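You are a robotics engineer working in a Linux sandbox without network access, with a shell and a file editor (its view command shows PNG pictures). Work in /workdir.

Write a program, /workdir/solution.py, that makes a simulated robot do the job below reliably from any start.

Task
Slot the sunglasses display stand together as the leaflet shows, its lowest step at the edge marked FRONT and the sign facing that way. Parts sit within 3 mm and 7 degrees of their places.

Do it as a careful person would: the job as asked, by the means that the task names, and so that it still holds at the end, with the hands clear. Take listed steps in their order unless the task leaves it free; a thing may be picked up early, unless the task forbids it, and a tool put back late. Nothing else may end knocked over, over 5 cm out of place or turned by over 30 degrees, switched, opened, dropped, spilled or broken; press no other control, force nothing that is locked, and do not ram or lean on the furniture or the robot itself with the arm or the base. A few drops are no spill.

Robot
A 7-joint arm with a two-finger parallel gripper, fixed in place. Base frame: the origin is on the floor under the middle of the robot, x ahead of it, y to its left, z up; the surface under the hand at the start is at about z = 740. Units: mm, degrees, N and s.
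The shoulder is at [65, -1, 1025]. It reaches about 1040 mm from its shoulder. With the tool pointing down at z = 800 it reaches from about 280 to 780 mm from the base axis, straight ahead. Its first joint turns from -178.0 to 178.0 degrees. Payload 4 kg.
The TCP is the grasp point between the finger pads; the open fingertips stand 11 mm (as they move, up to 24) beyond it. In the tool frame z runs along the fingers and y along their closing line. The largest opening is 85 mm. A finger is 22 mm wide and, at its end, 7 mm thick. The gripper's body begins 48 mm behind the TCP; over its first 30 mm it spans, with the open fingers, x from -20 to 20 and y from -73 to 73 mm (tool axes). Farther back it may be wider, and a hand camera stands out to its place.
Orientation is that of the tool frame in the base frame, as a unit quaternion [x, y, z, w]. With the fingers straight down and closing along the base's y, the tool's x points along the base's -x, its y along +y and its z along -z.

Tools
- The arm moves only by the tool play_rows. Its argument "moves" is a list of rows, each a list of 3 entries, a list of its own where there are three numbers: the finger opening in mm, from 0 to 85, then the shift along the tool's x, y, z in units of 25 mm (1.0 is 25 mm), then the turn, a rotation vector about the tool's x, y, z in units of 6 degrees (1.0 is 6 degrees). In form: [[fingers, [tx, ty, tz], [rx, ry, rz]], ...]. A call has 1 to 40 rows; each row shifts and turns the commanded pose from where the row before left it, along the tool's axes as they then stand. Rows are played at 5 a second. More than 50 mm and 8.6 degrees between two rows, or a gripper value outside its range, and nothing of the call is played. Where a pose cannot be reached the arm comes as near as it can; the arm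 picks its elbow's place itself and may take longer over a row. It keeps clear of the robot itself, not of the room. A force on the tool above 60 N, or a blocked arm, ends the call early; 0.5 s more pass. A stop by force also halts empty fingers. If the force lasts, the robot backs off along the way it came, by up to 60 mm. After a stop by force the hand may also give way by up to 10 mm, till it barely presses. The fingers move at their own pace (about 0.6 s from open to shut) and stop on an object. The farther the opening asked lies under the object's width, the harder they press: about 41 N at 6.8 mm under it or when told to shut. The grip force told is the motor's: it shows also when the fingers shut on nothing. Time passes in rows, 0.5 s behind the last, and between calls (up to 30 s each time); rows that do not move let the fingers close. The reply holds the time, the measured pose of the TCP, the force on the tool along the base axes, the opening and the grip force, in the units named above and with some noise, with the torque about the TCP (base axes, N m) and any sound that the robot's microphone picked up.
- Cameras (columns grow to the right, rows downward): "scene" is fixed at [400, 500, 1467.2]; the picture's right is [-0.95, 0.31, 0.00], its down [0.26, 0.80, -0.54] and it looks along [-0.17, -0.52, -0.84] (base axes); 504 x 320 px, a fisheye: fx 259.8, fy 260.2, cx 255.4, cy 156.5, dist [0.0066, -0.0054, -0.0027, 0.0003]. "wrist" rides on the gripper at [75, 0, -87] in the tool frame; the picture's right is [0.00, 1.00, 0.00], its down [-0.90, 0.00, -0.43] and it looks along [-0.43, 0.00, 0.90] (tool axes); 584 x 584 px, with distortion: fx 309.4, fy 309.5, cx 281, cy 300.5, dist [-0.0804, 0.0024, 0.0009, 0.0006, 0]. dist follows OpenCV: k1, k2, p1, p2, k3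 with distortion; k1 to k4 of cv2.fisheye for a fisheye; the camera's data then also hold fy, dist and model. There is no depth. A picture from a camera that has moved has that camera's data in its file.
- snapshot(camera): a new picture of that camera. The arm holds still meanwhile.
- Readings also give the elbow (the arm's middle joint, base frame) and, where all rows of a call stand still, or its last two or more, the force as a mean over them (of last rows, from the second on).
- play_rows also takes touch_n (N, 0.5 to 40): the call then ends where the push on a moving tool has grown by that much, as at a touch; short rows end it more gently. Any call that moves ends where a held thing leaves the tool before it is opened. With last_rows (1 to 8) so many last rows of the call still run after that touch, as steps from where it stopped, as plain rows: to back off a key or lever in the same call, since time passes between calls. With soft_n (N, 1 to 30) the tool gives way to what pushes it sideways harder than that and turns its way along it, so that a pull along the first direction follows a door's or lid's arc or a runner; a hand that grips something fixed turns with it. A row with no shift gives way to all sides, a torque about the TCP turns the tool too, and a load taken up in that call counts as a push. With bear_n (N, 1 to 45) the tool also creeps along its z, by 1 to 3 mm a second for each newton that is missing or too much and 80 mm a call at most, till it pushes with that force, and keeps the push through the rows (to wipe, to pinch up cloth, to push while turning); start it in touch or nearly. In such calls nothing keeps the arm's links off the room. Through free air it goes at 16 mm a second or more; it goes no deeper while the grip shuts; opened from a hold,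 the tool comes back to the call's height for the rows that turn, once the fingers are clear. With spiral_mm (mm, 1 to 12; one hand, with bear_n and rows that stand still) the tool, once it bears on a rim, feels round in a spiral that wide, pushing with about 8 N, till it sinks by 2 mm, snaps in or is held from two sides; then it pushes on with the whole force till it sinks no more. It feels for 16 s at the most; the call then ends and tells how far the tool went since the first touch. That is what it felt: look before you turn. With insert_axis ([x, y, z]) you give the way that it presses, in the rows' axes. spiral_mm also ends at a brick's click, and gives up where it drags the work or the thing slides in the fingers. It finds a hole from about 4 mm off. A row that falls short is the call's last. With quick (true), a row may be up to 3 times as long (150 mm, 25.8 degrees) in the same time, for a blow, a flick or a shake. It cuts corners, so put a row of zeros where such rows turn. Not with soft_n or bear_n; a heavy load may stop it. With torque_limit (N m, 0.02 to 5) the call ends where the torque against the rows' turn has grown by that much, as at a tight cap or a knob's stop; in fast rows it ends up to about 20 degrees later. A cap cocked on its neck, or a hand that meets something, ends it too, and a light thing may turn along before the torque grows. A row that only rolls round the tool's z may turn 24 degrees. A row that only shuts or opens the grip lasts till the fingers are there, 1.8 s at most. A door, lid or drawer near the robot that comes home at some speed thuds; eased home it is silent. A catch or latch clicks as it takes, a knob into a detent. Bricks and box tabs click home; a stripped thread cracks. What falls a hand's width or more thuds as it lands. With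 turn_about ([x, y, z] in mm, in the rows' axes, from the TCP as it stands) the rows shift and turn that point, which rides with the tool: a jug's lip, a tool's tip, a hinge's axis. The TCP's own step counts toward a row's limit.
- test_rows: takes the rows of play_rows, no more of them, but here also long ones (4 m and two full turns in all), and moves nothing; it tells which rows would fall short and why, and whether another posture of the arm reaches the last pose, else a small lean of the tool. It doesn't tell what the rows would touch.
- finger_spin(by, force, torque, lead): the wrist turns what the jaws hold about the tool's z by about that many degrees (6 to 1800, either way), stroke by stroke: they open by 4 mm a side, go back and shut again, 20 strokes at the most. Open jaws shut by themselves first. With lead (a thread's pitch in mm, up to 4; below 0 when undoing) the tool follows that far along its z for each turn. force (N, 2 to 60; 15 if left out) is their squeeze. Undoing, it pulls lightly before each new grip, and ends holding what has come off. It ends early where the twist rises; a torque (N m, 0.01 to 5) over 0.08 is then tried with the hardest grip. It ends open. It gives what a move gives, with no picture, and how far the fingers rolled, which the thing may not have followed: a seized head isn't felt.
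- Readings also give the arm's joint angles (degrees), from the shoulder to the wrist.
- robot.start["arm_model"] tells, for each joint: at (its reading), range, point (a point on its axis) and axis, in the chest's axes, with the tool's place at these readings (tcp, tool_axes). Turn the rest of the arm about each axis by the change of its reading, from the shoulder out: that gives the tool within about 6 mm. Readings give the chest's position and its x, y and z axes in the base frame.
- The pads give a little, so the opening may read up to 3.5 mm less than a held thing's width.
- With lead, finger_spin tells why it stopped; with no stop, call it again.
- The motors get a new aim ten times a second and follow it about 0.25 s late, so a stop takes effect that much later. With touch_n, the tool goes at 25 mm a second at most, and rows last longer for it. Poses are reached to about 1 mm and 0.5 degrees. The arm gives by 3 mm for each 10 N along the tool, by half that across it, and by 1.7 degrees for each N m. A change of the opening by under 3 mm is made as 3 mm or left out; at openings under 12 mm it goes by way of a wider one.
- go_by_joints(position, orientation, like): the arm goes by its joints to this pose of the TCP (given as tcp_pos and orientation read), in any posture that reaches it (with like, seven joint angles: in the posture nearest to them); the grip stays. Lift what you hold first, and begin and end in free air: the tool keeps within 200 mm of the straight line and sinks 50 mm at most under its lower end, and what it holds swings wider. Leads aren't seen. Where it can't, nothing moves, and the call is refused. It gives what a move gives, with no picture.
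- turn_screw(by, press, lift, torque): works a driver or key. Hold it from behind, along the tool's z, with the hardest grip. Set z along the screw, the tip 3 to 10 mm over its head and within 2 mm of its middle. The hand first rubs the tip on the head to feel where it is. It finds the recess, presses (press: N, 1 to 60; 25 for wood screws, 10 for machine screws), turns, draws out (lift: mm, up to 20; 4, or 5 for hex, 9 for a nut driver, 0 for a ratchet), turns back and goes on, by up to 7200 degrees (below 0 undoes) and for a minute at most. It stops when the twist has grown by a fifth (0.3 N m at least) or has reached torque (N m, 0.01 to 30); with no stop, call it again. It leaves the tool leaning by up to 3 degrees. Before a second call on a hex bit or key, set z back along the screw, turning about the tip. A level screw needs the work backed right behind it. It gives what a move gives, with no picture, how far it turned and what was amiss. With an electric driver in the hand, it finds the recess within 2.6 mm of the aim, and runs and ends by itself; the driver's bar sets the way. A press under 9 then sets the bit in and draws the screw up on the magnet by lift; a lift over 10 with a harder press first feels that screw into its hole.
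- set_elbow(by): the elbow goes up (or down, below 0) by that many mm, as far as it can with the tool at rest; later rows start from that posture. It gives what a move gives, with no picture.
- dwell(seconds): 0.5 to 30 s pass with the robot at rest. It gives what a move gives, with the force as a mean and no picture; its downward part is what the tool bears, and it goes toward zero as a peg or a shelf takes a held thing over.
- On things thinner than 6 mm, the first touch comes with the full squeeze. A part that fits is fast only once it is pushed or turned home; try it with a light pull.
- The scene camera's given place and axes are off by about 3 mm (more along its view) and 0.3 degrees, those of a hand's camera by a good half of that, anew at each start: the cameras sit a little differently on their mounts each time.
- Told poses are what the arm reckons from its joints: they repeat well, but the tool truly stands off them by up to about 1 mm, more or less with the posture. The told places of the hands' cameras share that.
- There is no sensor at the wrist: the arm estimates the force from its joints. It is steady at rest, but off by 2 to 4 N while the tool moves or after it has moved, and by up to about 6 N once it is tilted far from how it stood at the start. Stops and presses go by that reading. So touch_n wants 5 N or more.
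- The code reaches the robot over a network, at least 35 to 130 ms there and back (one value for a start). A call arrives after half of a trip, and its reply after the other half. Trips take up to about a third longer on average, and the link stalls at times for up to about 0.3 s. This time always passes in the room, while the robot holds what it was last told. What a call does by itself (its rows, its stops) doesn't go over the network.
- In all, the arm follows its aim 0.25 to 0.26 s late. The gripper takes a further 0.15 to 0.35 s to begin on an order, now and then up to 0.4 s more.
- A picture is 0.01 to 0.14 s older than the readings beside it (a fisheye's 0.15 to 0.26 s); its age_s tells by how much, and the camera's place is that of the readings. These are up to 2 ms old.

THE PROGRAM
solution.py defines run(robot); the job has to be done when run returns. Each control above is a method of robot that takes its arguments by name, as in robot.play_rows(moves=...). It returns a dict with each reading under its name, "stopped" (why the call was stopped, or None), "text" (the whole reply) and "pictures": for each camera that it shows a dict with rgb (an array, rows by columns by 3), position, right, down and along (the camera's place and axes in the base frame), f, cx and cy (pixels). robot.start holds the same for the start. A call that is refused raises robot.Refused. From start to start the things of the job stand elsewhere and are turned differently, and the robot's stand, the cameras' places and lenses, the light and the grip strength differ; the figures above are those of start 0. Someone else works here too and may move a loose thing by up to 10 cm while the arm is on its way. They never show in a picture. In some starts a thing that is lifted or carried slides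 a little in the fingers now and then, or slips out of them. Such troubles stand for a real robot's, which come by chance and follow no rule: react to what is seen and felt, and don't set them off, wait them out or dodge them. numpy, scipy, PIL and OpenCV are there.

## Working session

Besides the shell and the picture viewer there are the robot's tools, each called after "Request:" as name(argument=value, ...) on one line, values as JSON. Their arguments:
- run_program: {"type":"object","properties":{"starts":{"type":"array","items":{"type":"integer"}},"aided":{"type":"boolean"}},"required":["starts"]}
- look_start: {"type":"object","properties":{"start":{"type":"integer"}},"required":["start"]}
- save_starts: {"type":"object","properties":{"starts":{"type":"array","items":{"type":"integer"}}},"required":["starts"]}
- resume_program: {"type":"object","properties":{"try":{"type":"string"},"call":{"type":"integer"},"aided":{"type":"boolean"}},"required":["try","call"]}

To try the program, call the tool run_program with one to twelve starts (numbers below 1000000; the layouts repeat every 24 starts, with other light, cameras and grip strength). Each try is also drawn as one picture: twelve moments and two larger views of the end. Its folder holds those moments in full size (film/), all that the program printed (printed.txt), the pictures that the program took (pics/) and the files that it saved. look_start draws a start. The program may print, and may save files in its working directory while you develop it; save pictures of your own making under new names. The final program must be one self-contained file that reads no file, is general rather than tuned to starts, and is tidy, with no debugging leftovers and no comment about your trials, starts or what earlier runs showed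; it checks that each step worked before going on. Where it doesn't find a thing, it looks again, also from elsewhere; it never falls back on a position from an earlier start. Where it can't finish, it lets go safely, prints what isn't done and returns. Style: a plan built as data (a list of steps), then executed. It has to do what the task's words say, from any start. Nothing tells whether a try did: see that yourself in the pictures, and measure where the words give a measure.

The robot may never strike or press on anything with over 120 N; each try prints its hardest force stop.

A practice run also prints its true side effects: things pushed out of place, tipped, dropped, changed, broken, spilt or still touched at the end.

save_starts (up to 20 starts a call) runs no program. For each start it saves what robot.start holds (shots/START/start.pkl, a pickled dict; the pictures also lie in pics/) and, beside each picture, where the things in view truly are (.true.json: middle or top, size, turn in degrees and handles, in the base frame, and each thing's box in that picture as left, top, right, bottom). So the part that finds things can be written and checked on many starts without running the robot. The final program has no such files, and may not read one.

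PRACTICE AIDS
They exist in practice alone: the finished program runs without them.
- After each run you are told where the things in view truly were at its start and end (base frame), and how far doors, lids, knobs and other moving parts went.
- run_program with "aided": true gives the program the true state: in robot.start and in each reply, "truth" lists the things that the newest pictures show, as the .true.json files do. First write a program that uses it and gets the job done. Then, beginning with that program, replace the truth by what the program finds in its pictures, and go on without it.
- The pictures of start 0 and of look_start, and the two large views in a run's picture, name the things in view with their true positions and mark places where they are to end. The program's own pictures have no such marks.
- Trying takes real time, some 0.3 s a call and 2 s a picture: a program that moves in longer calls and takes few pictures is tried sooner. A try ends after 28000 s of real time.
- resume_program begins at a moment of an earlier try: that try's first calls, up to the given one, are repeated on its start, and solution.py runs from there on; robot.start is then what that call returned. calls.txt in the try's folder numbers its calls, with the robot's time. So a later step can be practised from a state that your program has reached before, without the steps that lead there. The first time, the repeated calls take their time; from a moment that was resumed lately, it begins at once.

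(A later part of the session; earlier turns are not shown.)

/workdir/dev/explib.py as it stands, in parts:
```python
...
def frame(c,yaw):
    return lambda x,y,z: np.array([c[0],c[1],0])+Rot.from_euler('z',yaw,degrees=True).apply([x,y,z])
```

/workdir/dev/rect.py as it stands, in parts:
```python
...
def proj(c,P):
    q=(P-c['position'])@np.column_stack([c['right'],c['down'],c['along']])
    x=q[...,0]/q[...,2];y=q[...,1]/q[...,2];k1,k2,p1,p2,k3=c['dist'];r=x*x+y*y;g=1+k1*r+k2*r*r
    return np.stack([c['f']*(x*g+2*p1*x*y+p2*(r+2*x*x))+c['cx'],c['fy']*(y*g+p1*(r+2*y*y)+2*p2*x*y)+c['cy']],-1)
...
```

```bash
cd /workdir; grep -v '^move' runs/006_start22/printed.txt | sed -e 's/None//; s/stopped in row.*got/TOUCH/' | cut -c1-150 | sed -n '1p;15,66p' | awk '{print}' | sed -e 's/, /,/g'
```

```text
gbj 8.3  [480.3,55.3,950.3] [1.0,0.001,0.002,-0.001] [6.5,21.0,-1.1,99.2,0.4,59.6,-7.6] [-1.8,-3.1,-4.0] 85.2 0.1
grip 24.9  [489.3,54.7,870.7] [1.0,0.0,0.003,-0.003] [4.4,28.7,-3.5,104.3,1.9,46.8,-8.8] [-0.5,-3.8,-1.4] 26.0 0.1
grip 26.2  [489.3,54.7,870.7] [1.0,0.0,0.003,-0.003] [4.4,28.7,-3.5,104.3,1.9,46.8,-8.8] [-0.5,-3.8,-1.5] 20.0 0.0
grip 27.4  [489.3,54.7,870.7] [1.0,0.0,0.003,-0.003] [4.4,28.7,-3.5,104.3,1.9,46.8,-8.8] [-0.4,-3.8,-1.5] 12.0 0.0
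grip 28.6  [489.3,54.7,870.7] [1.0,0.0,0.003,-0.003] [4.4,28.7,-3.5,104.3,1.9,46.8,-8.8] [-0.5,-3.8,-1.5] 6.4 0.1
grip 29.9  [489.3,54.7,870.7] [1.0,0.0,0.003,-0.003] [4.4,28.7,-3.5,104.3,1.9,46.8,-8.8] [-0.5,-3.9,-1.4] 0.0 27.7
grip 31.5  [489.3,54.7,870.7] [1.0,0.0,0.003,-0.003] [4.4,28.7,-3.5,104.3,1.9,46.8,-8.8] [-0.6,-3.8,-1.5] 84.8 0.0
y0 32.3  [489.3,54.7,870.7] [1.0,0.0,0.003,-0.003] [4.4,28.7,-3.5,104.3,1.9,46.8,-8.8] [-0.6,-3.8,-1.5] 84.8 0.0
y0 33.1  [489.3,54.7,870.7] [1.0,0.0,0.003,-0.003] [4.4,28.7,-3.5,104.3,1.9,46.8,-8.8] [-0.5,-3.9,-1.5] 84.8 0.1
y0.2 33.8  [489.3,54.7,870.7] [1.0,0.0,0.003,-0.003] [4.4,28.7,-3.5,104.3,1.9,46.8,-8.8] [-0.6,-3.8,-1.5] 84.8 0.0
y0.2 34.6  [489.3,54.7,870.7] [1.0,0.0,0.003,-0.003] [4.4,28.7,-3.5,104.3,1.9,46.8,-8.8] [-0.5,-3.8,-1.5] 84.8 0.1
y0.2 35.4  [489.7,53.8,870.8] [1.0,0.0,0.003,-0.003] [4.3,28.7,-3.5,104.2,1.9,46.8,-8.7] [-0.8,-3.1,-1.7] 84.8 0.0
y0.2 36.1  [489.7,53.9,870.7] [1.0,0.0,0.003,-0.003] [4.3,28.7,-3.5,104.2,1.9,46.8,-8.7] [-0.8,-3.1,-1.7] 84.8 0.0
y0.2 36.9  [489.7,53.9,870.7] [1.0,0.0,0.003,-0.003] [4.3,28.7,-3.5,104.2,1.9,46.8,-8.7] [-0.8,-3.1,-1.6] 84.8 0.1
y-0.2 37.6  [489.7,53.9,870.7] [1.0,0.0,0.003,-0.003] [4.3,28.7,-3.5,104.2,1.9,46.8,-8.7] [-0.8,-3.1,-1.6] 84.8 0.0
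y-0.2 38.4  [489.7,53.9,870.7] [1.0,0.0,0.003,-0.003] [4.3,28.7,-3.5,104.2,1.9,46.8,-8.7] [-0.8,-3.1,-1.6] 84.8 0.2
y-0.2 39.2  [489.7,53.9,870.7] [1.0,0.0,0.003,-0.003] [4.3,28.7,-3.5,104.2,1.9,46.8,-8.7] [-0.8,-3.1,-1.7] 84.8 0.1
y-0.2 39.9  [489.2,54.9,870.7] [1.0,0.0,0.003,-0.003] [4.5,28.7,-3.5,104.3,1.9,46.8,-8.8] [-1.4,-3.4,-1.1] 84.8 0.1
y-0.2 40.7  [489.3,54.8,870.8] [1.0,0.0,0.003,-0.003] [4.4,28.7,-3.5,104.3,1.9,46.8,-8.8] [-1.2,-3.4,-1.1] 84.8 0.1
y1 41.5  [489.8,54.0,870.5] [1.0,0.0,0.003,-0.003] [4.3,28.7,-3.5,104.2,1.9,46.8,-8.7] [-1.8,-3.5,-1.4] 84.8 0.1
y-1 42.2  [489.6,54.8,870.7] [1.0,0.0,0.002,-0.003] [4.5,28.7,-3.5,104.3,1.9,46.8,-8.8] [-1.0,-4.0,-1.1] 84.8 0.0
y3 43.0  [488.8,51.3,870.7] [1.0,0.0,0.003,-0.003] [4.0,28.6,-3.5,104.5,1.9,46.7,-8.3] [0.0,-4.1,-1.8] 84.8 0.0
y-3 43.8  [489.7,54.4,870.5] [1.0,0.0,0.002,-0.003] [4.4,28.7,-3.5,104.3,1.9,46.8,-8.8] [0.9,-3.1,-1.5] 84.8 0.0
x0.2 44.5  [489.6,54.6,870.6] [1.0,0.0,0.003,-0.003] [4.4,28.7,-3.5,104.3,1.9,46.8,-8.8] [1.0,-3.2,-1.5] 84.8 0.0
x0.2 45.3  [489.6,54.6,870.6] [1.0,0.0,0.003,-0.003] [4.4,28.7,-3.5,104.3,1.9,46.8,-8.8] [1.0,-3.2,-1.6] 84.8 0.0
x0.2 46.0  [489.6,54.6,870.6] [1.0,0.0,0.003,-0.003] [4.4,28.7,-3.5,104.3,1.9,46.8,-8.8] [1.0,-3.2,-1.5] 84.8 0.1
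x0.2 46.8  [490.2,55.0,870.7] [1.0,0.0,0.002,-0.003] [4.5,28.8,-3.5,104.1,1.9,46.9,-8.8] [0.9,-2.2,-0.9] 84.8 0.0
x-0.2 47.5  [490.3,55.1,870.7] [1.0,0.0,0.002,-0.003] [4.5,28.8,-3.5,104.1,1.9,46.9,-8.8] [1.0,-2.2,-0.9] 84.8 0.1
x-0.2 48.3  [489.5,54.6,870.9] [1.0,0.0,0.003,-0.003] [4.4,28.7,-3.5,104.3,1.9,46.8,-8.8] [-0.7,-2.0,-0.6] 84.8 0.0
x-0.2 49.1  [489.5,54.6,870.9] [1.0,0.0,0.003,-0.003] [4.4,28.7,-3.5,104.3,1.9,46.8,-8.8] [-0.5,-2.1,-0.6] 84.8 0.0
x-0.2 49.8  [489.5,54.6,870.9] [1.0,0.0,0.003,-0.003] [4.4,28.7,-3.5,104.3,1.9,46.8,-8.8] [-0.6,-2.1,-0.5] 84.8 0.0
rx0.1 50.6  [489.5,54.6,870.9] [1.0,0.0,0.003,-0.003] [4.4,28.7,-3.5,104.3,1.9,46.8,-8.8] [-0.6,-2.0,-0.6] 84.8 0.0
rx0.1 51.4  [489.5,54.6,870.9] [1.0,0.0,0.003,-0.003] [4.4,28.7,-3.5,104.3,1.9,46.8,-8.8] [-0.6,-2.0,-0.5] 84.8 0.1
rx0.1 52.1  [489.5,54.6,870.9] [1.0,0.0,0.003,-0.003] [4.4,28.7,-3.5,104.3,1.9,46.8,-8.8] [-0.6,-2.1,-0.6] 84.8 0.0
rx0.1 52.9  [489.5,54.6,871.0] [1.0,0.0,0.001,-0.007] [3.9,28.7,-3.8,104.2,1.5,46.9,-8.1] [-0.8,-1.9,-1.8] 84.8 0.0
rx-0.1 53.6  [489.5,54.5,870.8] [1.0,0.0,0.001,-0.007] [3.9,28.8,-3.8,104.2,1.5,46.9,-8.1] [-0.8,-2.1,-1.8] 84.8 0.0
rx-0.1 54.4  [489.5,54.6,870.8] [1.0,0.0,0.003,-0.003] [4.4,28.7,-3.5,104.3,1.9,46.8,-8.8] [-0.4,-2.8,-2.0] 84.8 0.1
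rx-0.1 55.2  [489.5,54.6,870.9] [1.0,0.0,0.003,-0.003] [4.4,28.7,-3.5,104.3,1.9,46.8,-8.8] [-0.4,-2.8,-2.0] 84.8 0.1
rx-0.1 55.9  [489.5,54.6,870.8] [1.0,0.0,0.003,-0.003] [4.4,28.7,-3.5,104.3,1.9,46.8,-8.8] [-0.5,-2.8,-1.9] 84.8 0.0
grip 62.1  [389.0,54.9,799.9] [1.0,-0.002,0.001,-0.001] [6.9,28.6,-3.0,126.6,3.1,24.8,-12.5] [1.1,-2.4,-0.4] 0.0 30.2
touch 65.2 TOUCH [389.5,55.1,764.0] [1.0,-0.002,0.001,-0.001] [7.6,34.4,-2.1,127.8,3.6,17.8,-12.9] [-1.0,-3.4,-0.2] 0.0 30.3
dwell 66.7  [389.6,55.1,764.0] [1.0,-0.002,0.001,-0.001] [7.6,34.4,-2.1,127.8,3.6,17.8,-12.9] [-0.9,-3.4,-0.5] 0.0 30.6
up 67.7  [389.4,55.3,788.9] [1.0,-0.001,-0.001,0.0] [7.3,30.4,-2.6,126.7,3.3,23.0,-12.7] [-2.1,-2.5,-2.1] 0.0 30.6
grip 68.8  [389.2,55.3,788.7] [1.0,-0.001,-0.001,0.0] [7.3,30.4,-2.6,126.7,3.3,23.0,-12.7] [-1.7,-2.3,-2.1] 20.0 0.1
touch 71.8 TOUCH [389.2,55.1,764.0] [1.0,-0.001,-0.001,0.0] [7.7,34.4,-2.0,127.6,3.5,18.2,-12.9] [-0.3,-2.1,-1.7] 20.0 0.1
dwell 73.3  [389.1,55.1,764.0] [1.0,-0.001,-0.001,0.0] [7.7,34.4,-2.0,127.6,3.5,18.2,-12.9] [-0.4,-2.1,-1.9] 20.0 0.0
up 74.1  [389.5,55.4,789.2] [1.0,-0.001,0.0,0.0] [7.3,30.3,-2.6,126.8,3.2,22.9,-12.6] [-0.1,-2.9,-1.2] 20.0 0.1
grip 75.4  [389.4,55.4,789.1] [1.0,0.003,-0.001,0.0] [7.2,30.4,-2.7,126.8,3.4,23.0,-12.3] [-0.5,-2.9,-1.9] 50.0 0.0
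touch 78.7 TOUCH [389.6,55.1,761.0] [1.0,-0.001,-0.001,0.0] [7.8,34.9,-1.9,127.7,3.5,17.5,-12.8] [-0.2,-2.8,-1.5] 50.0 0.1
dwell 80.3  [388.5,54.6,760.7] [1.0,-0.001,-0.001,0.0] [7.8,34.8,-1.9,127.9,3.5,17.4,-12.8] [-0.1,-3.7,-1.9] 50.0 0.1
up 81.1  [388.4,54.9,785.8] [1.0,-0.001,0.0,0.0] [7.4,30.8,-2.4,127.1,3.2,22.1,-12.5] [1.1,-2.0,-3.3] 50.0 0.0
grip 82.4  [388.4,54.9,785.9] [1.0,-0.001,-0.001,0.0] [7.4,30.8,-2.4,127.1,3.2,22.2,-12.5] [1.2,-2.0,-3.3] 84.8 0.0
touch 86.8 TOUCH [389.5,55.3,751.0] [1.0,-0.001,0.004,0.0] [8.3,36.4,-1.4,128.3,3.7,14.9,-13.1] [0.1,-2.0,0.3] 85.2 0.3
```

```bash
cd /workdir; mkdir -p src; cat > src/10_geometry.py <<'E'
# ---------------------------------------------------------------- poses

X, Y, Z = np.eye(3)


def pose(shift=(0, 0, 0), turn=(0, 0, 0)):
    """A 4 x 4 pose from a shift (mm) and a rotation vector (degrees)."""
    out = np.eye(4)
    out[:3, :3] = cv2.Rodrigues(np.radians(np.array(turn, float)))[0]
    out[:3, 3] = shift
    return out


def flat(x, y, z, yaw=0.0):
    return pose((x, y, z), (0, 0, yaw))


def pose_of(axes, origin):
    out = np.eye(4)
    out[:3, :3] = axes
    out[:3, 3] = origin
    return out


def inverse(frame):
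    return pose_of(frame[:3, :3].T, -frame[:3, :3].T @ frame[:3, 3])


def apply(frame, points):
    return np.asarray(points, float) @ frame[:3, :3].T + frame[:3, 3]


def turn_of(frame):
    return Rotation.from_matrix(frame[:3, :3]).as_rotvec(degrees=True)


def yaw_of(vector):
    return float(np.degrees(np.arctan2(vector[1], vector[0])))


def heading(yaw):
    return np.array([np.cos(np.radians(yaw)), np.sin(np.radians(yaw)), 0.0])


def wrap(angle):
    return (angle + 180.0) % 360.0 - 180.0


def unit(vector):
    return np.asarray(vector, float) / np.linalg.norm(vector)


def shifted(frame, shift):
    """The frame moved along the robot's base axes."""
    return pose_of(frame[:3, :3], frame[:3, 3] + shift)


def gap(one, other):
    """Distance (mm) and angle (degrees) between two poses."""
    step = inverse(one) @ other
    return np.linalg.norm(step[:3, 3]), np.linalg.norm(turn_of(step))


def between(one, other, share):
    turn = turn_of(inverse(one) @ other) * share
    return shifted(one @ pose(turn=turn), (other[:3, 3] - one[:3, 3]) * share)


def hand_pose(position, yaw, lean=0.0):
    """Fingers down, camera toward yaw; lean swings the fingertips toward the camera's side."""
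    return flat(*position, yaw) @ pose(turn=(180, 0, 0)) @ pose(turn=(0, lean, 0))


# ---------------------------------------------------------------- shapes

def box(xs, ys, zs):
    """A convex solid as its corners."""
    return np.array(list(itertools.product(xs, ys, zs)), float)


def prism(outline, half):
    """A convex solid from an outline in x and z, half thick to either side."""
    return np.array([(x, y, z) for x, z in outline for y in (-half, half)], float)


def mirrored(outline):
    return list(outline) + [(-x, z) for x, z in reversed(outline)]


def ring(points):
    return list(zip(points, list(points[1:]) + [points[0]]))


def arc(centre, radius, first, last, steps=4):
    angles = np.radians(np.linspace(first, last, steps + 1))
    return [(centre[0] + radius * np.cos(a), centre[1] + radius * np.sin(a)) for a in angles]


def plate_edges(outline, half, across=()):
    """The edges round both faces of a plate, and those across it at the given corners."""
    rims = [ring([(x, y, z) for x, z in outline]) for y in (-half, half)]
    return rims[0] + rims[1] + [((x, -half, z), (x, half, z)) for x, z in across]


class Shape:
    """A rigid thing: points along the edges that a camera sees, and convex solids."""

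    def __init__(self, edges, solids, spacing=3.0):
        points, tangents = [np.zeros((0, 3))], [np.zeros((0, 3))]
        for first, last in np.array(edges, float).reshape(-1, 2, 3):
            length = np.linalg.norm(last - first)
            if length > 3.5:
                count = max(int(length / spacing), 4 if length > 5.5 else 1)
                along = 1.3 + (length - 2.6) * (np.arange(count) + 0.5) / count
                points.append(first + np.outer(along, unit(last - first)))
                tangents.append(np.tile(unit(last - first), (count, 1)))
        self.points, self.tangents = np.vstack(points), np.vstack(tangents)
        self.solids = solids
        faces = [np.unique(ConvexHull(s).equations.round(6), axis=0) for s in solids]
        most = max(len(f) for f in faces)
        self.faces = np.array([np.vstack([f] + [f[:1]] * (most - len(f))) for f in faces])
        self.corners = np.vstack(solids)
        self.middle = (self.corners.min(0) + self.corners.max(0)) / 2
        self.radius = np.linalg.norm(self.corners - self.middle, axis=1).max()

    def heights(self, points):
        return np.tensordot(points, self.faces[..., :3], (-1, -1)) + self.faces[..., 3]

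    def distance(self, points):
        """How far points lie outside the shape, at least; below 0 inside."""
        return self.heights(points).max(-1).min(-1)

    def hides(self, points, eye, margin):
        """Which points are hidden from the eye by the shape, grown by the margin."""
        start, end = self.heights(points) - margin, self.heights(eye) - margin
        cut = start / np.where(np.abs(start - end) < 1e-9, 1e-9, start - end)
        enters = np.where(start > 0, np.where(end > 0, 2.0, cut), 0.0).max(-1)
        leaves = np.where((end > 0) & (start <= 0), cut, 1.0).min(-1)
        return (enters < leaves).any(-1)
E
cat > src/00_head.py <<'E'
"""Slots the sunglasses display stand together."""

import itertools

import cv2
import numpy as np
from scipy.spatial import ConvexHull
from scipy.spatial.transform import Rotation

E
cat > src/30_vision.py <<'E'
# ---------------------------------------------------------------- pictures

class View:
    """A picture, its lens and the camera's pose."""

    def __init__(self, picture, tool=None, opening=None):
        self.rgb = np.asarray(picture["rgb"], np.float32)
        axes = np.column_stack([picture[k] for k in ("right", "down", "along")])
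        self.told = pose_of(Rotation.from_matrix(axes).as_matrix(), picture["position"])
        self.camera = self.told
        self.focal = np.array([picture["f"], picture.get("fy", picture["f"])])
        self.centre = np.array([picture["cx"], picture["cy"]])
        self.dist = np.array(picture["dist"], float)
        self.fisheye = picture.get("model") == "fisheye"
        self.tool, self.opening = tool, opening

    @property
    def eye(self):
        return self.camera[:3, 3]

    def lens(self, local):
        """Pixels of points given in the camera's frame."""
        x, y, z = np.moveaxis(local, -1, 0)
        if self.fisheye:
            radius = np.hypot(x, y) + 1e-9
            angle = np.arctan2(radius, z)
            gain = angle * np.polyval(np.r_[self.dist[::-1], 1], angle ** 2) / radius
            u, v, ahead = x * gain, y * gain, angle < 1.5
        else:
            k1, k2, p1, p2, k3 = self.dist
            x, y = x / np.maximum(z, 1e-3), y / np.maximum(z, 1e-3)
            r2 = x * x + y * y
            gain = 1 + r2 * (k1 + r2 * (k2 + r2 * k3))
            u = x * gain + 2 * p1 * x * y + p2 * (r2 + 2 * x * x)
            v = y * gain + 2 * p2 * x * y + p1 * (r2 + 2 * y * y)
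            ahead = (z > 1) & (r2 < 3.2)
        return np.where(ahead[..., None], np.stack([u, v], -1) * self.focal + self.centre, -1e4)

    def project(self, points):
        return self.lens(apply(inverse(self.camera), points))

    def rays(self, pixels):
        """Unit directions, in base axes, through pixels of the wrist camera."""
        matrix = np.array([[self.focal[0], 0, self.centre[0]],
                           [0, self.focal[1], self.centre[1]], [0, 0, 1]])
        plain = cv2.undistortPoints(np.asarray(pixels, float).reshape(-1, 1, 2), matrix, self.dist)
        local = np.c_[plain[:, 0], np.ones(len(plain))]
        return local / np.linalg.norm(local, axis=1, keepdims=True) @ self.camera[:3, :3].T

    def on_level(self, pixels, z):
        rays = self.rays(pixels)
        return self.eye + rays * ((z - self.eye[2]) / np.minimum(rays[:, 2], -1e-3))[:, None]

    def inside(self, pixels, border=3):
        size = np.array(self.rgb.shape[1::-1])
        return ((pixels > border) & (pixels < size - 1 - border)).all(-1)

    def sample(self, image, pixels):
        """Values of an image at pixels, which are an array of rows by columns by 2."""
        return cv2.remap(image, pixels.astype(np.float32), None, cv2.INTER_LINEAR,
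                         borderMode=cv2.BORDER_REPLICATE)

    def unhidden(self, points, others):
        """Which points lie in the picture, clear of the other things (shape, pose, margin)."""
        seen = self.inside(self.project(points))
        for shape, place, margin in others:
            if seen.any():
                back = inverse(place)
                seen[seen] = ~shape.hides(apply(back, points[seen]), apply(back, self.eye), margin)
        return seen


# ---------------------------------------------------------------- fitting shapes to edges

PROFILE_STEP = 0.5
FAINTEST_EDGE = 3.5


class Trace:
    """The edges that a view shows near those of a shape at a supposed pose."""

    def __init__(self, view, shape, place, others, reach):
        seen = view.unhidden(apply(place, shape.points), [(shape, place, -0.15)] + others)
        self.view, self.points = view, shape.points[seen]
        if not seen.any():
            return
        self.pixels = view.project(apply(place, self.points))
        along = view.project(apply(place, self.points + 0.5 * shape.tangents[seen])) - self.pixels
        length = np.linalg.norm(along, axis=1, keepdims=True) + 1e-9
        along /= length
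        self.normals = along[:, ::-1] * (1, -1)
        self.weights = np.minimum(length[:, 0] / 0.35, 1.0)
        self.offsets = np.arange(-reach, reach + 0.01, PROFILE_STEP)
        line = self.pixels[:, None] + self.offsets[:, None] * self.normals[:, None]
        strips = [view.sample(view.rgb, line + k * along[:, None]) for k in (-1.5, 0.0, 1.5)]
        slope = gaussian_filter1d(sum(strips) / 3, 1.5, axis=1, order=1, mode="nearest")
        self.slope = np.linalg.norm(slope, axis=2) / PROFILE_STEP
        sideways = gaussian_filter1d(strips[2] - strips[0], 1.5, axis=1, mode="nearest") / 3
        left, mid, right = self.slope[:, :-2], self.slope[:, 1:-1], self.slope[:, 2:]
        peak = (mid > left) & (mid >= right) & (mid > FAINTEST_EDGE)
        peak &= np.linalg.norm(sideways, axis=2)[:, 1:-1] < 0.6 * mid + 1.0
        vertex = 0.5 * (left - right) / np.minimum(left - 2 * mid + right, -1e-6)
        self.peaks = np.where(peak, self.offsets[1:-1] + vertex * PROFILE_STEP, 1e3)
        self.strength = np.where(peak, mid / (mid + 8.0), 0.0)

    def moves(self, local):
        """How far each point moves across its edge with the shape at this pose to the camera."""
        return ((self.view.lens(apply(local, self.points)) - self.pixels) * self.normals).sum(1)

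    def nearest(self, moves):
        index = np.abs(self.peaks - moves[:, None]).argmin(1)[:, None]
        found = np.take_along_axis(self.peaks, index, 1)[:, 0]
        return found - moves, np.take_along_axis(self.strength, index, 1)[:, 0] * self.weights

    def scores(self, moves, blur):
        """For rows of moves, how well the points would lie on edges."""
        size = 2 * int(2.5 * blur / PROFILE_STEP) + 1
        bell = ((np.arange(size) - size // 2) * PROFILE_STEP / blur) ** 2 / 2
        table = np.exp(grey_dilation(np.log(self.strength + 1e-4), structure=-bell[None]))
        table = np.pad(table * self.weights[:, None], ((0, 0), (1, 1)))
        index = np.rint((moves - self.offsets[0]) / PROFILE_STEP).astype(int)
        return table[np.arange(len(table)), index.clip(0, table.shape[1] - 1)].sum(1)


class Match:
    """The outcome of a fit: its values, the edge points in view and the share that matched."""

    def __init__(self, values, points=0, share=0.0, spread=None):
        self.values, self.points, self.share, self.spread = values, points, share, spread


def align(sights, model, doubt, search=True):
    """Finds the values that lay shapes on the edges in pictures.

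    sights lists (view, shape, other things); model(values) gives each shape's pose to its
    camera; doubt is the standard deviation of each value about zero.
    """
    doubt = np.asarray(doubt, float)
    free = np.flatnonzero(doubt > 0)
    values, random = np.zeros(len(doubt)), np.random.default_rng(0)

    def trace(reach):
        traces = [Trace(view, shape, view.camera @ local, others, reach)
                  for (view, shape, others), local in zip(sights, model(values))]
        used = [i for i, t in enumerate(traces) if len(t.points)]

        def moves(at):
            locals_ = model(at)
            return [traces[i].moves(locals_[i]) for i in used]

        nudged = [moves(values + 1e-3 * doubt * (np.arange(len(doubt)) == k)) for k in free]
        slopes = [np.column_stack(column) / 1e-3 for column in zip(*nudged)]
        return [traces[i] for i in used], slopes, moves

    for width in (1.0, 0.3) if search else ():
        traces, slopes, _ = trace(2)
        if not traces:
            return Match(values)
        sway = width * np.percentile(np.linalg.norm(np.vstack(slopes), axis=1), 80)
        traces, slopes, _ = trace(np.clip(np.ceil(3 * sway) + 4, 6, 70))
        best = np.zeros((1, len(free)))
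        for scatter in (1.0, 0.45, 0.2, 0.1):
            tried = np.repeat(best, 1200 // len(best), axis=0)
            tried = np.vstack([best, tried + random.normal(0, width * scatter, tried.shape)])
            blur = max(0.9, 0.35 * sway * scatter)
            score = sum(t.scores(tried @ s.T, blur) for t, s in zip(traces, slopes))
            score = score * (1 - 0.01 * ((tried + values[free] / doubt[free]) ** 2).sum(1))
            best = tried[np.argsort(-score)[:20]]
        values[free] += best[0] * doubt[free]

    for widths in ((2.0, 1.4, 1.0), (1.0, 0.7, 0.6, 0.6)):
        traces, slopes, moves = trace(6)
        if not traces:
            return Match(values)
        slope = np.vstack(slopes)
        for width in widths:
            miss, weight = np.hstack([t.nearest(m) for t, m in zip(traces, moves(values))])
            weight = weight * np.exp(-0.5 * (miss / (1.5 * width)) ** 2)
            known = slope.T @ (slope * weight[:, None]) + np.eye(len(free))
            step = np.linalg.solve(known, slope.T @ (weight * miss) - values[free] / doubt[free])
            values[free] += step * doubt[free]
    spread = np.zeros(len(doubt))
    spread[free] = np.sqrt(np.diag(np.linalg.inv(known))) * doubt[free]
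    counts = np.hstack([t.weights for t in traces])
    return Match(values, counts.sum(), counts[np.abs(miss) < 1.2].sum() / counts.sum(), spread)
E
sed -i 's/^from scipy.spatial import ConvexHull/from scipy.ndimage import gaussian_filter1d, grey_dilation\nfrom scipy.spatial import ConvexHull/' src/00_head.py
cat > dev/lib.py <<'E'
import glob,pickle,json,sys,time
exec('\n\n'.join(open(f).read() for f in sorted(glob.glob('/workdir/src/*.py'))))
def shots(run): return pickle.load(open(f'/workdir/runs/{run}/shots.pkl','rb'))
def draw(view,items,scale=3,crop=None,gamma=0.75):
    im=(255*(view.rgb[...,::-1]/255.)**gamma).astype('u1')
    im=cv2.resize(im,None,fx=scale,fy=scale,interpolation=cv2.INTER_CUBIC)
    allp=[]
    for it in items:
        shape,place=it[:2]; others=it[2] if len(it)>2 else []
        P=apply(place,shape.points); seen=view.unhidden(P,[(shape,place,-.15)]+others)
        for u in view.project(P[seen]):
            allp.append(u); cv2.circle(im,tuple(np.rint(((u+.5)*scale-.5)*16).astype(int)),16,(255,0,255),-1,cv2.LINE_AA,4)
    if crop=='auto' and allp:
        a=np.array(allp); crop=(*np.maximum(a.min(0)-15,0),*(a.max(0)+15))
    if crop is not None and crop!='auto':
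        c=(np.array(crop)*scale).astype(int); im=im[c[1]:c[3],c[0]:c[2]]
    return im
def tile(ims,cols,path='/workdir/dev/a.png'):
    H=max(i.shape[0] for i in ims);W=max(i.shape[1] for i in ims)
    ims=[np.pad(i,((0,H-i.shape[0]),(0,W-i.shape[1]),(0,0))) for i in ims]
    while len(ims)%cols: ims.append(ims[0]*0)
    cv2.imwrite(path,np.vstack([np.hstack(ims[k:k+cols]) for k in range(0,len(ims),cols)]))
np.set_printoptions(precision=2,suppress=True,linewidth=170)
E
cat > dev/t.py <<'E'
from lib import *
S=shots('006_start22')
ims=[]
for k in (6,7,9,11):
    v=View(S[k]['pictures']['wrist']); print(S[k].get('grip'))
    ims.append(draw(v,[],scale=1.4,gamma=.5))
tile(ims,2)
E
python3 dev/t.py
```

```text
60.0
40.0
20.0
6.4
```

View /workdir/dev/a.png

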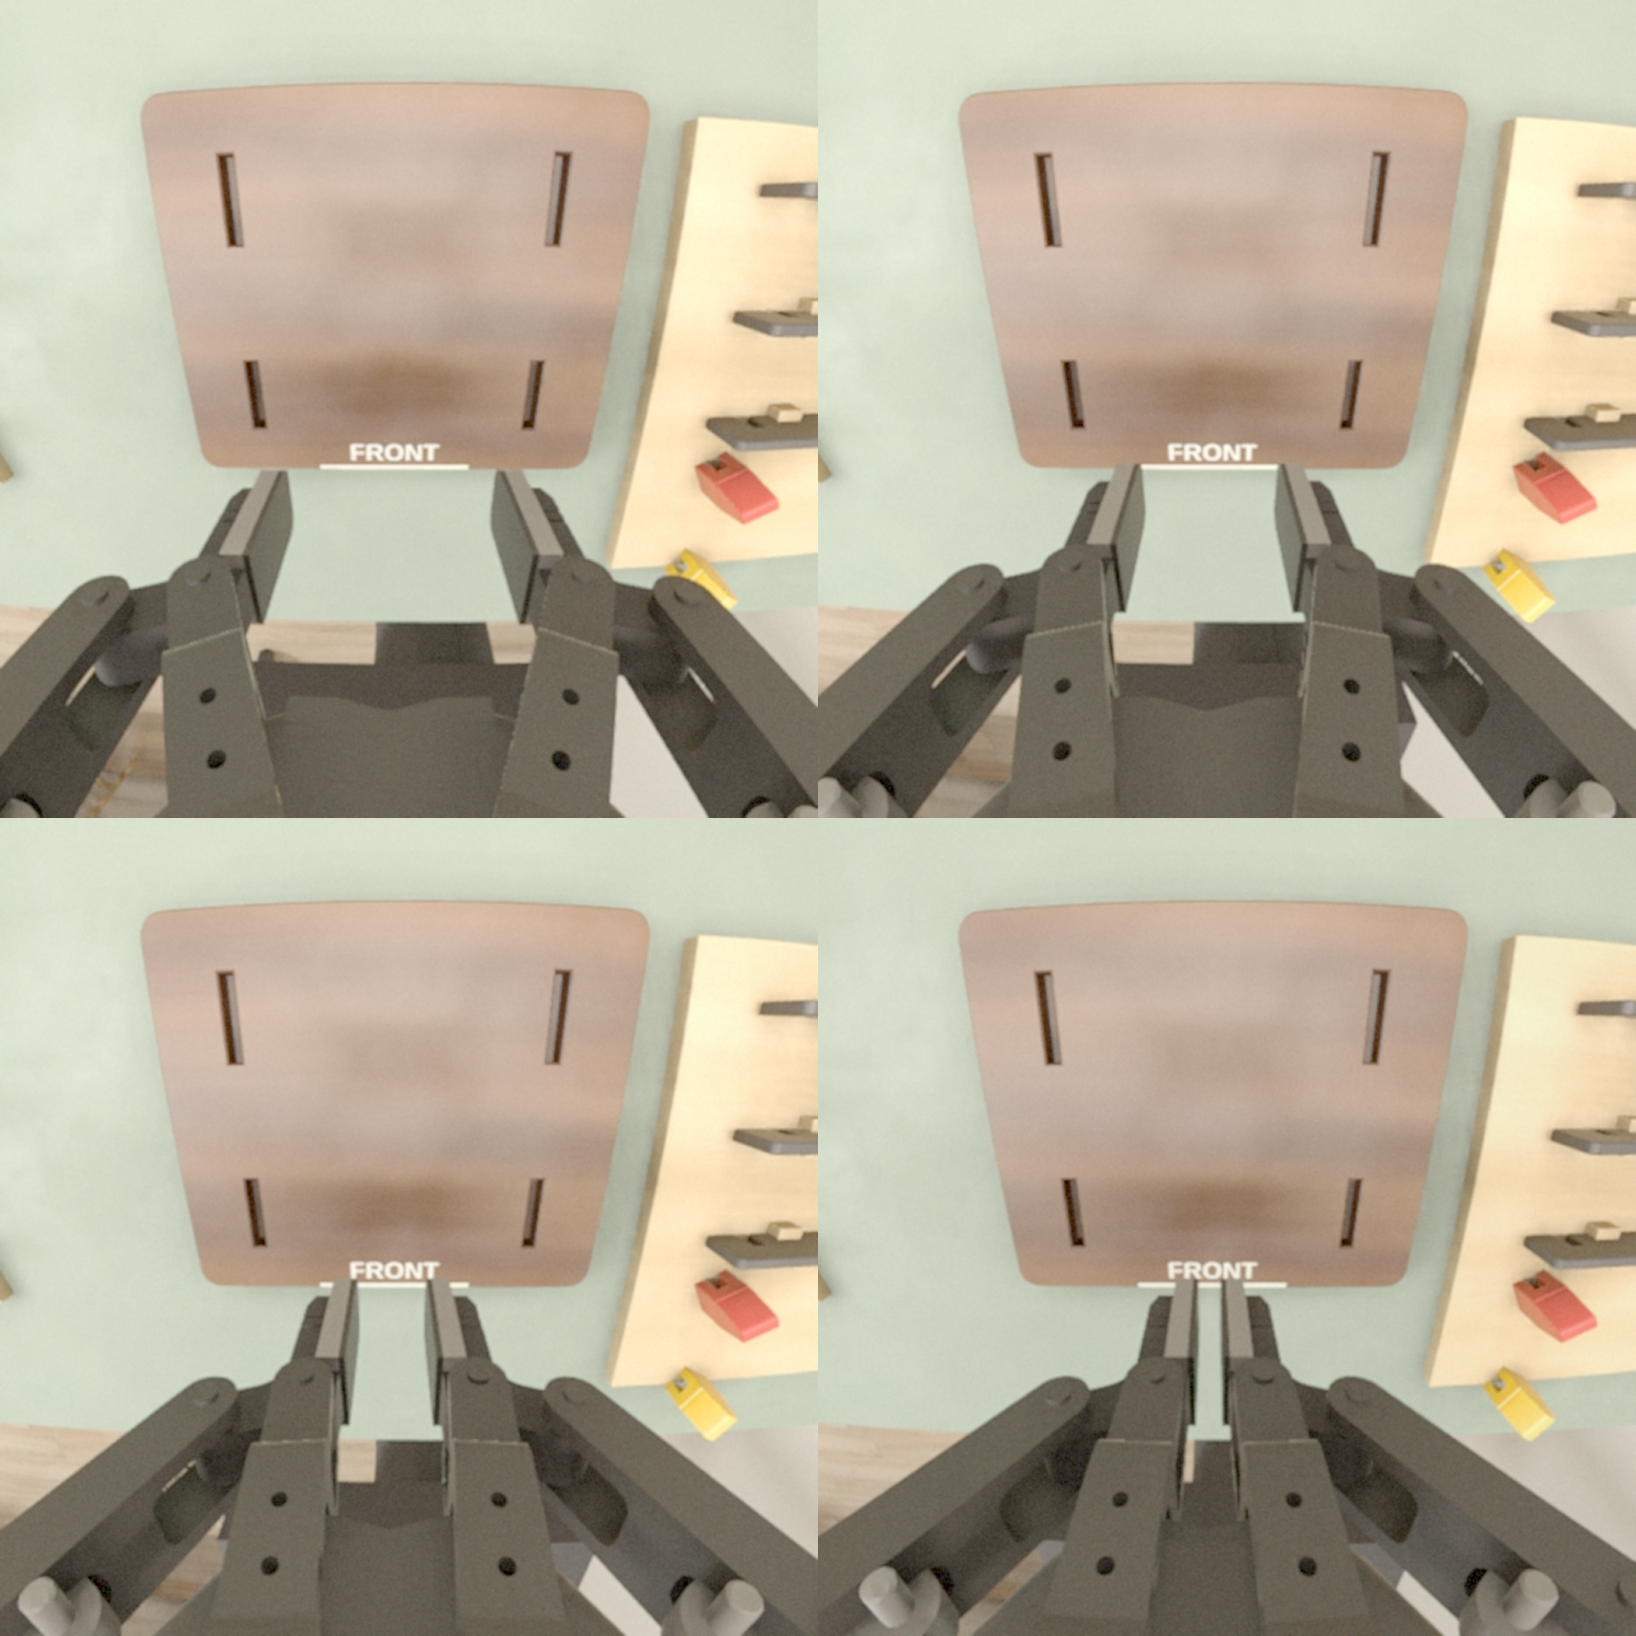

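```bash
cd /workdir; cat > src/20_kit.py <<'E'
# ---------------------------------------------------------------- the kit
# Each part's frame has x along its length, y through its thickness, z up from its foot.

TABLE_Z = 740.0
HALF = 3.0
BASE_TOP = 18.0
BOARD_TOP = 12.0
SPAN = 70.0
TAB = 13.5
STEPS = ((-78, -56, 53.5), (-34, -12, 91.5), (10, 32, 129.5), (54, 66, 171.5))
NOTCH_HALF = 3.5
SIDE_NOTCH = 14.0
CROSS_NOTCH = 16.0
SEAT = 23.0
REST_SLOT = 10.0


def make_base():
    corners = ((93, 76), (-93, 76), (-93, -76), (93, -76))
    outline = [p for k, c in enumerate(corners) for p in arc(c, 12, 90 * k, 90 * k + 90)]
    edges = ring([(x, y, BASE_TOP) for x, y in outline])
    for x, y in itertools.product((-SPAN, SPAN), (-45, 45)):
        edges += ring([(x + 3.9 * i, y + 18.9 * j, BASE_TOP)
                       for i, j in ((-1, -1), (1, -1), (1, 1), (-1, 1))])
    return Shape(edges, [box((-105, 105), (-88, 88), (0, BASE_TOP))], 4.0)


def make_side():
    outline, across, solids = [], [], []
    ends = [first for first, _, _ in STEPS[1:]] + [78]
    for (first, notch, top), last in zip(STEPS, ends):
        floor, left, right = top - SIDE_NOTCH, notch - NOTCH_HALF, notch + NOTCH_HALF
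        outline += [(first, top), (left - 1, top), (left, top - 3), (left, floor),
                    (right, floor), (right, top - 3), (right + 1, top), (last, top)]
        across += [(first, top), (left - 1, top), (right + 1, top)]
        solids += [box((first, left), (-HALF, HALF), (TAB, top)),
                   box((right, min(last + 1, 78)), (-HALF, HALF), (TAB, top)),
                   box((first, 78), (-HALF, HALF), (TAB, floor))]
    foot = [(78, TAB), (63, TAB), (63, 3), (61, 0), (29, 0), (27, 3), (27, TAB)]
    solids += [box((x - 18, x + 18), (-HALF, HALF), (0, TAB + 1)) for x in (-45, 45)]
    edges = plate_edges(outline + mirrored(foot), HALF, across + [(78, STEPS[-1][2])])
    edges += plate_edges(arc((36, 61), 20, 0, 360, 18)[:-1], HALF)
    return Shape(edges, solids)


def make_cross(height, radius, seat):
    """A rail or the sign: a plate with two notches from below, and a seat on top or none."""
    left, right = SPAN - NOTCH_HALF, SPAN + NOTCH_HALF
    half = [(left - 1, 0), (left, 3), (left, CROSS_NOTCH), (right, CROSS_NOTCH), (right, 3),
            (right + 1, 0)] + arc((92 - radius, radius), radius, -90, 0, 2)
    half += arc((92 - radius, height - radius), radius, 0, 90, 3)
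    across = [(92 - 0.03 * radius, height - 0.8 * radius)]
    if seat:
        half += [(13, height), (12, height - 2), (12, SEAT)]
        across += [(13, height)]
    top = [(92, height - radius), (92 - radius, height)]
    solids = [box((-left, left), (-HALF, HALF), (0, SEAT if seat else height))]
    for way in (-1, 1):
        inner = 12 if seat else 0
        solids += [prism([(way * x, z) for x, z in piece], HALF) for piece in (
            [(inner, height), (inner, CROSS_NOTCH), (92, CROSS_NOTCH)] + top,
            [(right, 0), (92 - radius, 0), (92, radius), (92, CROSS_NOTCH + 1), (right, CROSS_NOTCH + 1)])]
    return Shape(plate_edges(mirrored(half), HALF, mirrored(across)), solids)


def make_rest():
    profile = mirrored([(11, 0), (11, 18), (3.8, 38.5), (2.4, 40)])
    edges = plate_edges(profile, 10, mirrored([(11, 18), (3.8, 38.5)]))
    slot = [(10, 0), (4, 0), (NOTCH_HALF, REST_SLOT)]
    for x in (-11, 11):
        points = [(x, y, z) for y, z in mirrored(slot)]
        edges += list(zip(points, points[1:]))
    return Shape(edges, [prism(profile, 10)], 2.0)


def make_board(holders):
    """A parts board with pairs of blocks (x, y, half length, height) that hold plates upright."""
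    solids = [box((-125, 125), (-125, 125), (0, BOARD_TOP))]
    for (x, y, half, height), i, j in itertools.product(holders, (-1, 1), (-1, 1)):
        solids.append(box((i * x - half, i * x + half), (y + j * 3.6, y + j * 11.6),
                          (BOARD_TOP, BOARD_TOP + height)))
    rim = ring([(-125, -125, BOARD_TOP), (125, -125, BOARD_TOP),
                (125, 125, BOARD_TOP), (-125, 125, BOARD_TOP)])
    return Shape(rim, solids, 6.0)


BASE = make_base()
SIDE = make_side()
RAIL = make_cross(30, 3, seat=True)
SIGN = make_cross(66, 5, seat=False)
REST = make_rest()
RAIL_BOARD = make_board([(50, y, 7, 10) for y in (-20, 38, 96)])
SIDE_BOARD = make_board([(50, -80, 7, 10), (45, 5, 12, 22), (45, 85, 12, 22)])


# ---------------------------------------------------------------- the hand

MOUNT = pose_of(Rotation.from_matrix([[0, -0.9025, -0.4307], [1, 0, 0], [0, -0.4307, 0.9025]])
                .as_matrix(), (74.7, 1.5, -88.2))
PAD_LENGTH = 37.5


def fingertip(opening):
    """How far the fingertips stand beyond the TCP."""
    return min(np.sqrt(57.15 ** 2 - (opening / 2 - 4.9) ** 2) - 32.1, 24.0)


@functools.cache
def hand_shape(opening):
    """The fingers, their links and the palm, with the rims of the pads as edges."""
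    inner, tip = opening / 2, fingertip(opening)
    edges, solids = [], [box((-20, 20), (-40, 40), (-80, -48))]
    for way in (-1, 1):
        def piece(half, outline):
            return np.array([(x, way * y, z) for x in (-half, half) for y, z in outline])

        root = tip - PAD_LENGTH
        solids += [
            piece(11, [(inner, tip), (inner + 7, tip), (inner + 7, root), (inner, root)]),
            piece(8, [(inner, tip - 3), (inner + 12, tip - 3), (inner + 16, root), (inner, root)]),
            piece(19.5, [(inner + 1, root - 2), (inner + 15, root), (19, -70), (5, -70)]),
            piece(14, [(inner + 4, root), (inner + 30, root - 6), (inner + 33, root - 14),
                       (62 + inner / 4, -78), (10, -78)])]
        edges += ring([(x, way * inner, z) for x, z in ((11, root), (11, tip), (-11, tip), (-11, root))])
    return Shape(edges, solids, 2.0)
E
sed -i 's/^import itertools/import functools\nimport itertools/' src/00_head.py
cat >> dev/lib.py <<'E'
def views(run,idx=None):
    out=[]
    for s in shots(run):
        if 'wrist' in s['pictures']:
            v=View(s['pictures']['wrist']); v.tool=v.told@inverse(MOUNT); v.opening=s.get('grip',85.2); out.append(v)
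    return out if idx is None else [out[i] for i in idx]
def handof(v,m=3): return (hand_shape(round(v.opening)),v.camera@inverse(MOUNT),m)
def fitpart(shape,place,vs,doubt,others=[],search=True):
    c=pose(shape.middle)
    f=lambda x: place@c@pose(x[:3],x[3:6])@inverse(c)
    m=align([(v,shape,[handof(v)]+others) for v in vs],lambda x:[inverse(v.camera)@f(x) for v in vs],doubt,search)
    return f(m.values),m
def calib(vs,place):
    f=lambda x: place@pose(x[:3],(0,0,x[3]))
    def model(x): return [inverse(v.told@pose(x[4:7],x[7:10])@pose(x[10+6*i:13+6*i],x[13+6*i:16+6*i]))@f(x) for i,v in enumerate(vs)]
    m=align([(v,BASE,[handof(v)]) for v in vs],lambda x:model(np.r_[x,np.zeros(6*len(vs))]),[3,3,1,1,2,2,2,.2,.2,.2])
    x0=np.r_[m.values,np.zeros(6*len(vs))]
    m=align([(v,BASE,[handof(v)]) for v in vs],lambda x:model(x0+x),[3,3,1,1,2,2,2,.2,.2,.2]+[.2,.2,.2,.02,.02,.02]*len(vs),False)
    x=x0+m.values
    return f(x),x,m
E
cat > dev/t.py <<'E'
from lib import *
for run,idx,B in (('006_start22',range(6),flat(529,55,740,-90)),('005_start2',range(7),flat(335,484,740,-45))):
    vs=views(run,idx)
    for v in vs:
        t=time.time(); P,m=fitpart(BASE,B,[v],[4,4,3,1,1,2]); print(m.values,round(m.points),round(m.share,2),m.spread,round(time.time()-t,2))
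    P,x,m=calib(vs,B); print('calib',x[:10],m.share,m.spread[:10]); print(x[10:].reshape(-1,6))
vs=views('006_start22')
h=lambda v:Shape([(a,b) for s in hand_shape(round(v.opening)).solids for a,b in itertools.combinations(s,2) if (np.abs(a-b)>1e-6).sum()==1 or a[0]==b[0]],[box((0,1),(0,1),(-300,-299))],1.5)
tile([draw(v,[(h(v),v.tool)],1.4,crop=(0,280,584,584),gamma=.5) for v in (vs[5],vs[7],vs[9],vs[11])],2)
E
python3 dev/t.py
```

```text
[ 1.38 -1.12 -0.6  -0.07 -0.15  0.15] 288 0.99 [0.12 0.1  0.21 0.27 0.25 0.07] 0.07
[-0.01 -1.39 -0.26 -0.14 -0.43  0.15] 277 0.99 [0.08 0.1  0.12 0.16 0.13 0.05] 0.06
[ 0.48 -1.52 -0.56  0.   -0.4   0.12] 274 1.0 [0.09 0.09 0.13 0.16 0.14 0.06] 0.06
[ 1.53 -0.31 -0.4   0.07  0.1   0.04] 274 0.92 [0.09 0.09 0.13 0.17 0.14 0.05] 0.06
[ 1.12 -0.03 -0.75  0.01  0.26  0.12] 277 0.96 [0.08 0.1  0.12 0.17 0.13 0.05] 0.06
[ 1.3  -0.9  -0.47 -0.   -0.26  0.17] 277 0.95 [0.11 0.08 0.12 0.15 0.16 0.05] 0.06
calib [ 0.58 -0.65 -0.11  0.08 -0.19 -0.96 -0.76 -0.18 -0.14 -0.02] 0.9646070785842832 [0.11 0.11 0.89 0.2  0.3  0.46 0.82 0.06 0.1  0.18]
[[ 0.04 -0.15 -0.1   0.01  0.    0.  ]
 [-0.03 -0.04  0.13 -0.   -0.    0.  ]
 [ 0.07 -0.05 -0.09  0.    0.   -0.  ]
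 [-0.12  0.02  0.1  -0.    0.   -0.01]
 [ 0.1   0.06 -0.16 -0.    0.01  0.  ]
 [-0.06  0.14  0.12 -0.   -0.01  0.  ]]
[ 0.8   1.65  1.36  0.83 -0.22 -0.27] 288 0.99 [0.13 0.12 0.33 0.3  0.33 0.09] 0.04
[ 0.82  1.08  1.93  0.03 -0.1   0.03] 274 0.96 [0.11 0.08 0.11 0.13 0.14 0.05] 0.05
[ 1.    0.56  1.75  0.33 -0.05 -0.01] 268 0.97 [0.09 0.09 0.12 0.16 0.13 0.05] 0.04
[ 0.96  0.25  2.12  0.24  0.12 -0.01] 270 0.94 [0.08 0.1  0.11 0.16 0.12 0.05] 0.04
[ 0.2   0.8   1.86 -0.08  0.04 -0.08] 269 0.97 [0.09 0.09 0.12 0.15 0.13 0.05] 0.05
[ 0.23  0.79  1.85 -0.07  0.03 -0.09] 271 0.97 [0.09 0.09 0.11 0.15 0.13 0.05] 0.05
[ 0.68  0.88  1.11  1.18 -0.66 -0.06] 142 0.85 [0.08 0.09 0.17 0.23 0.14 0.06] 0.03
calib [ 0.59  0.52  0.52  0.2   0.22 -0.73  1.14  0.08  0.04 -0.23] 0.9466591802358225 [0.11 0.11 0.89 0.14 0.22 0.44 0.81 0.05 0.07 0.13]
[[ 0.1  -0.18  0.02  0.01  0.01 -0.  ]
 [ 0.14 -0.09 -0.02  0.    0.01  0.01]
 [-0.05  0.05 -0.02 -0.   -0.01  0.  ]
 [ 0.04  0.03  0.17 -0.01 -0.    0.  ]
 [-0.1   0.03 -0.01 -0.   -0.   -0.  ]
 [-0.09  0.06  0.01 -0.   -0.   -0.  ]
 [-0.05  0.1  -0.15 -0.    0.   -0.  ]]
```

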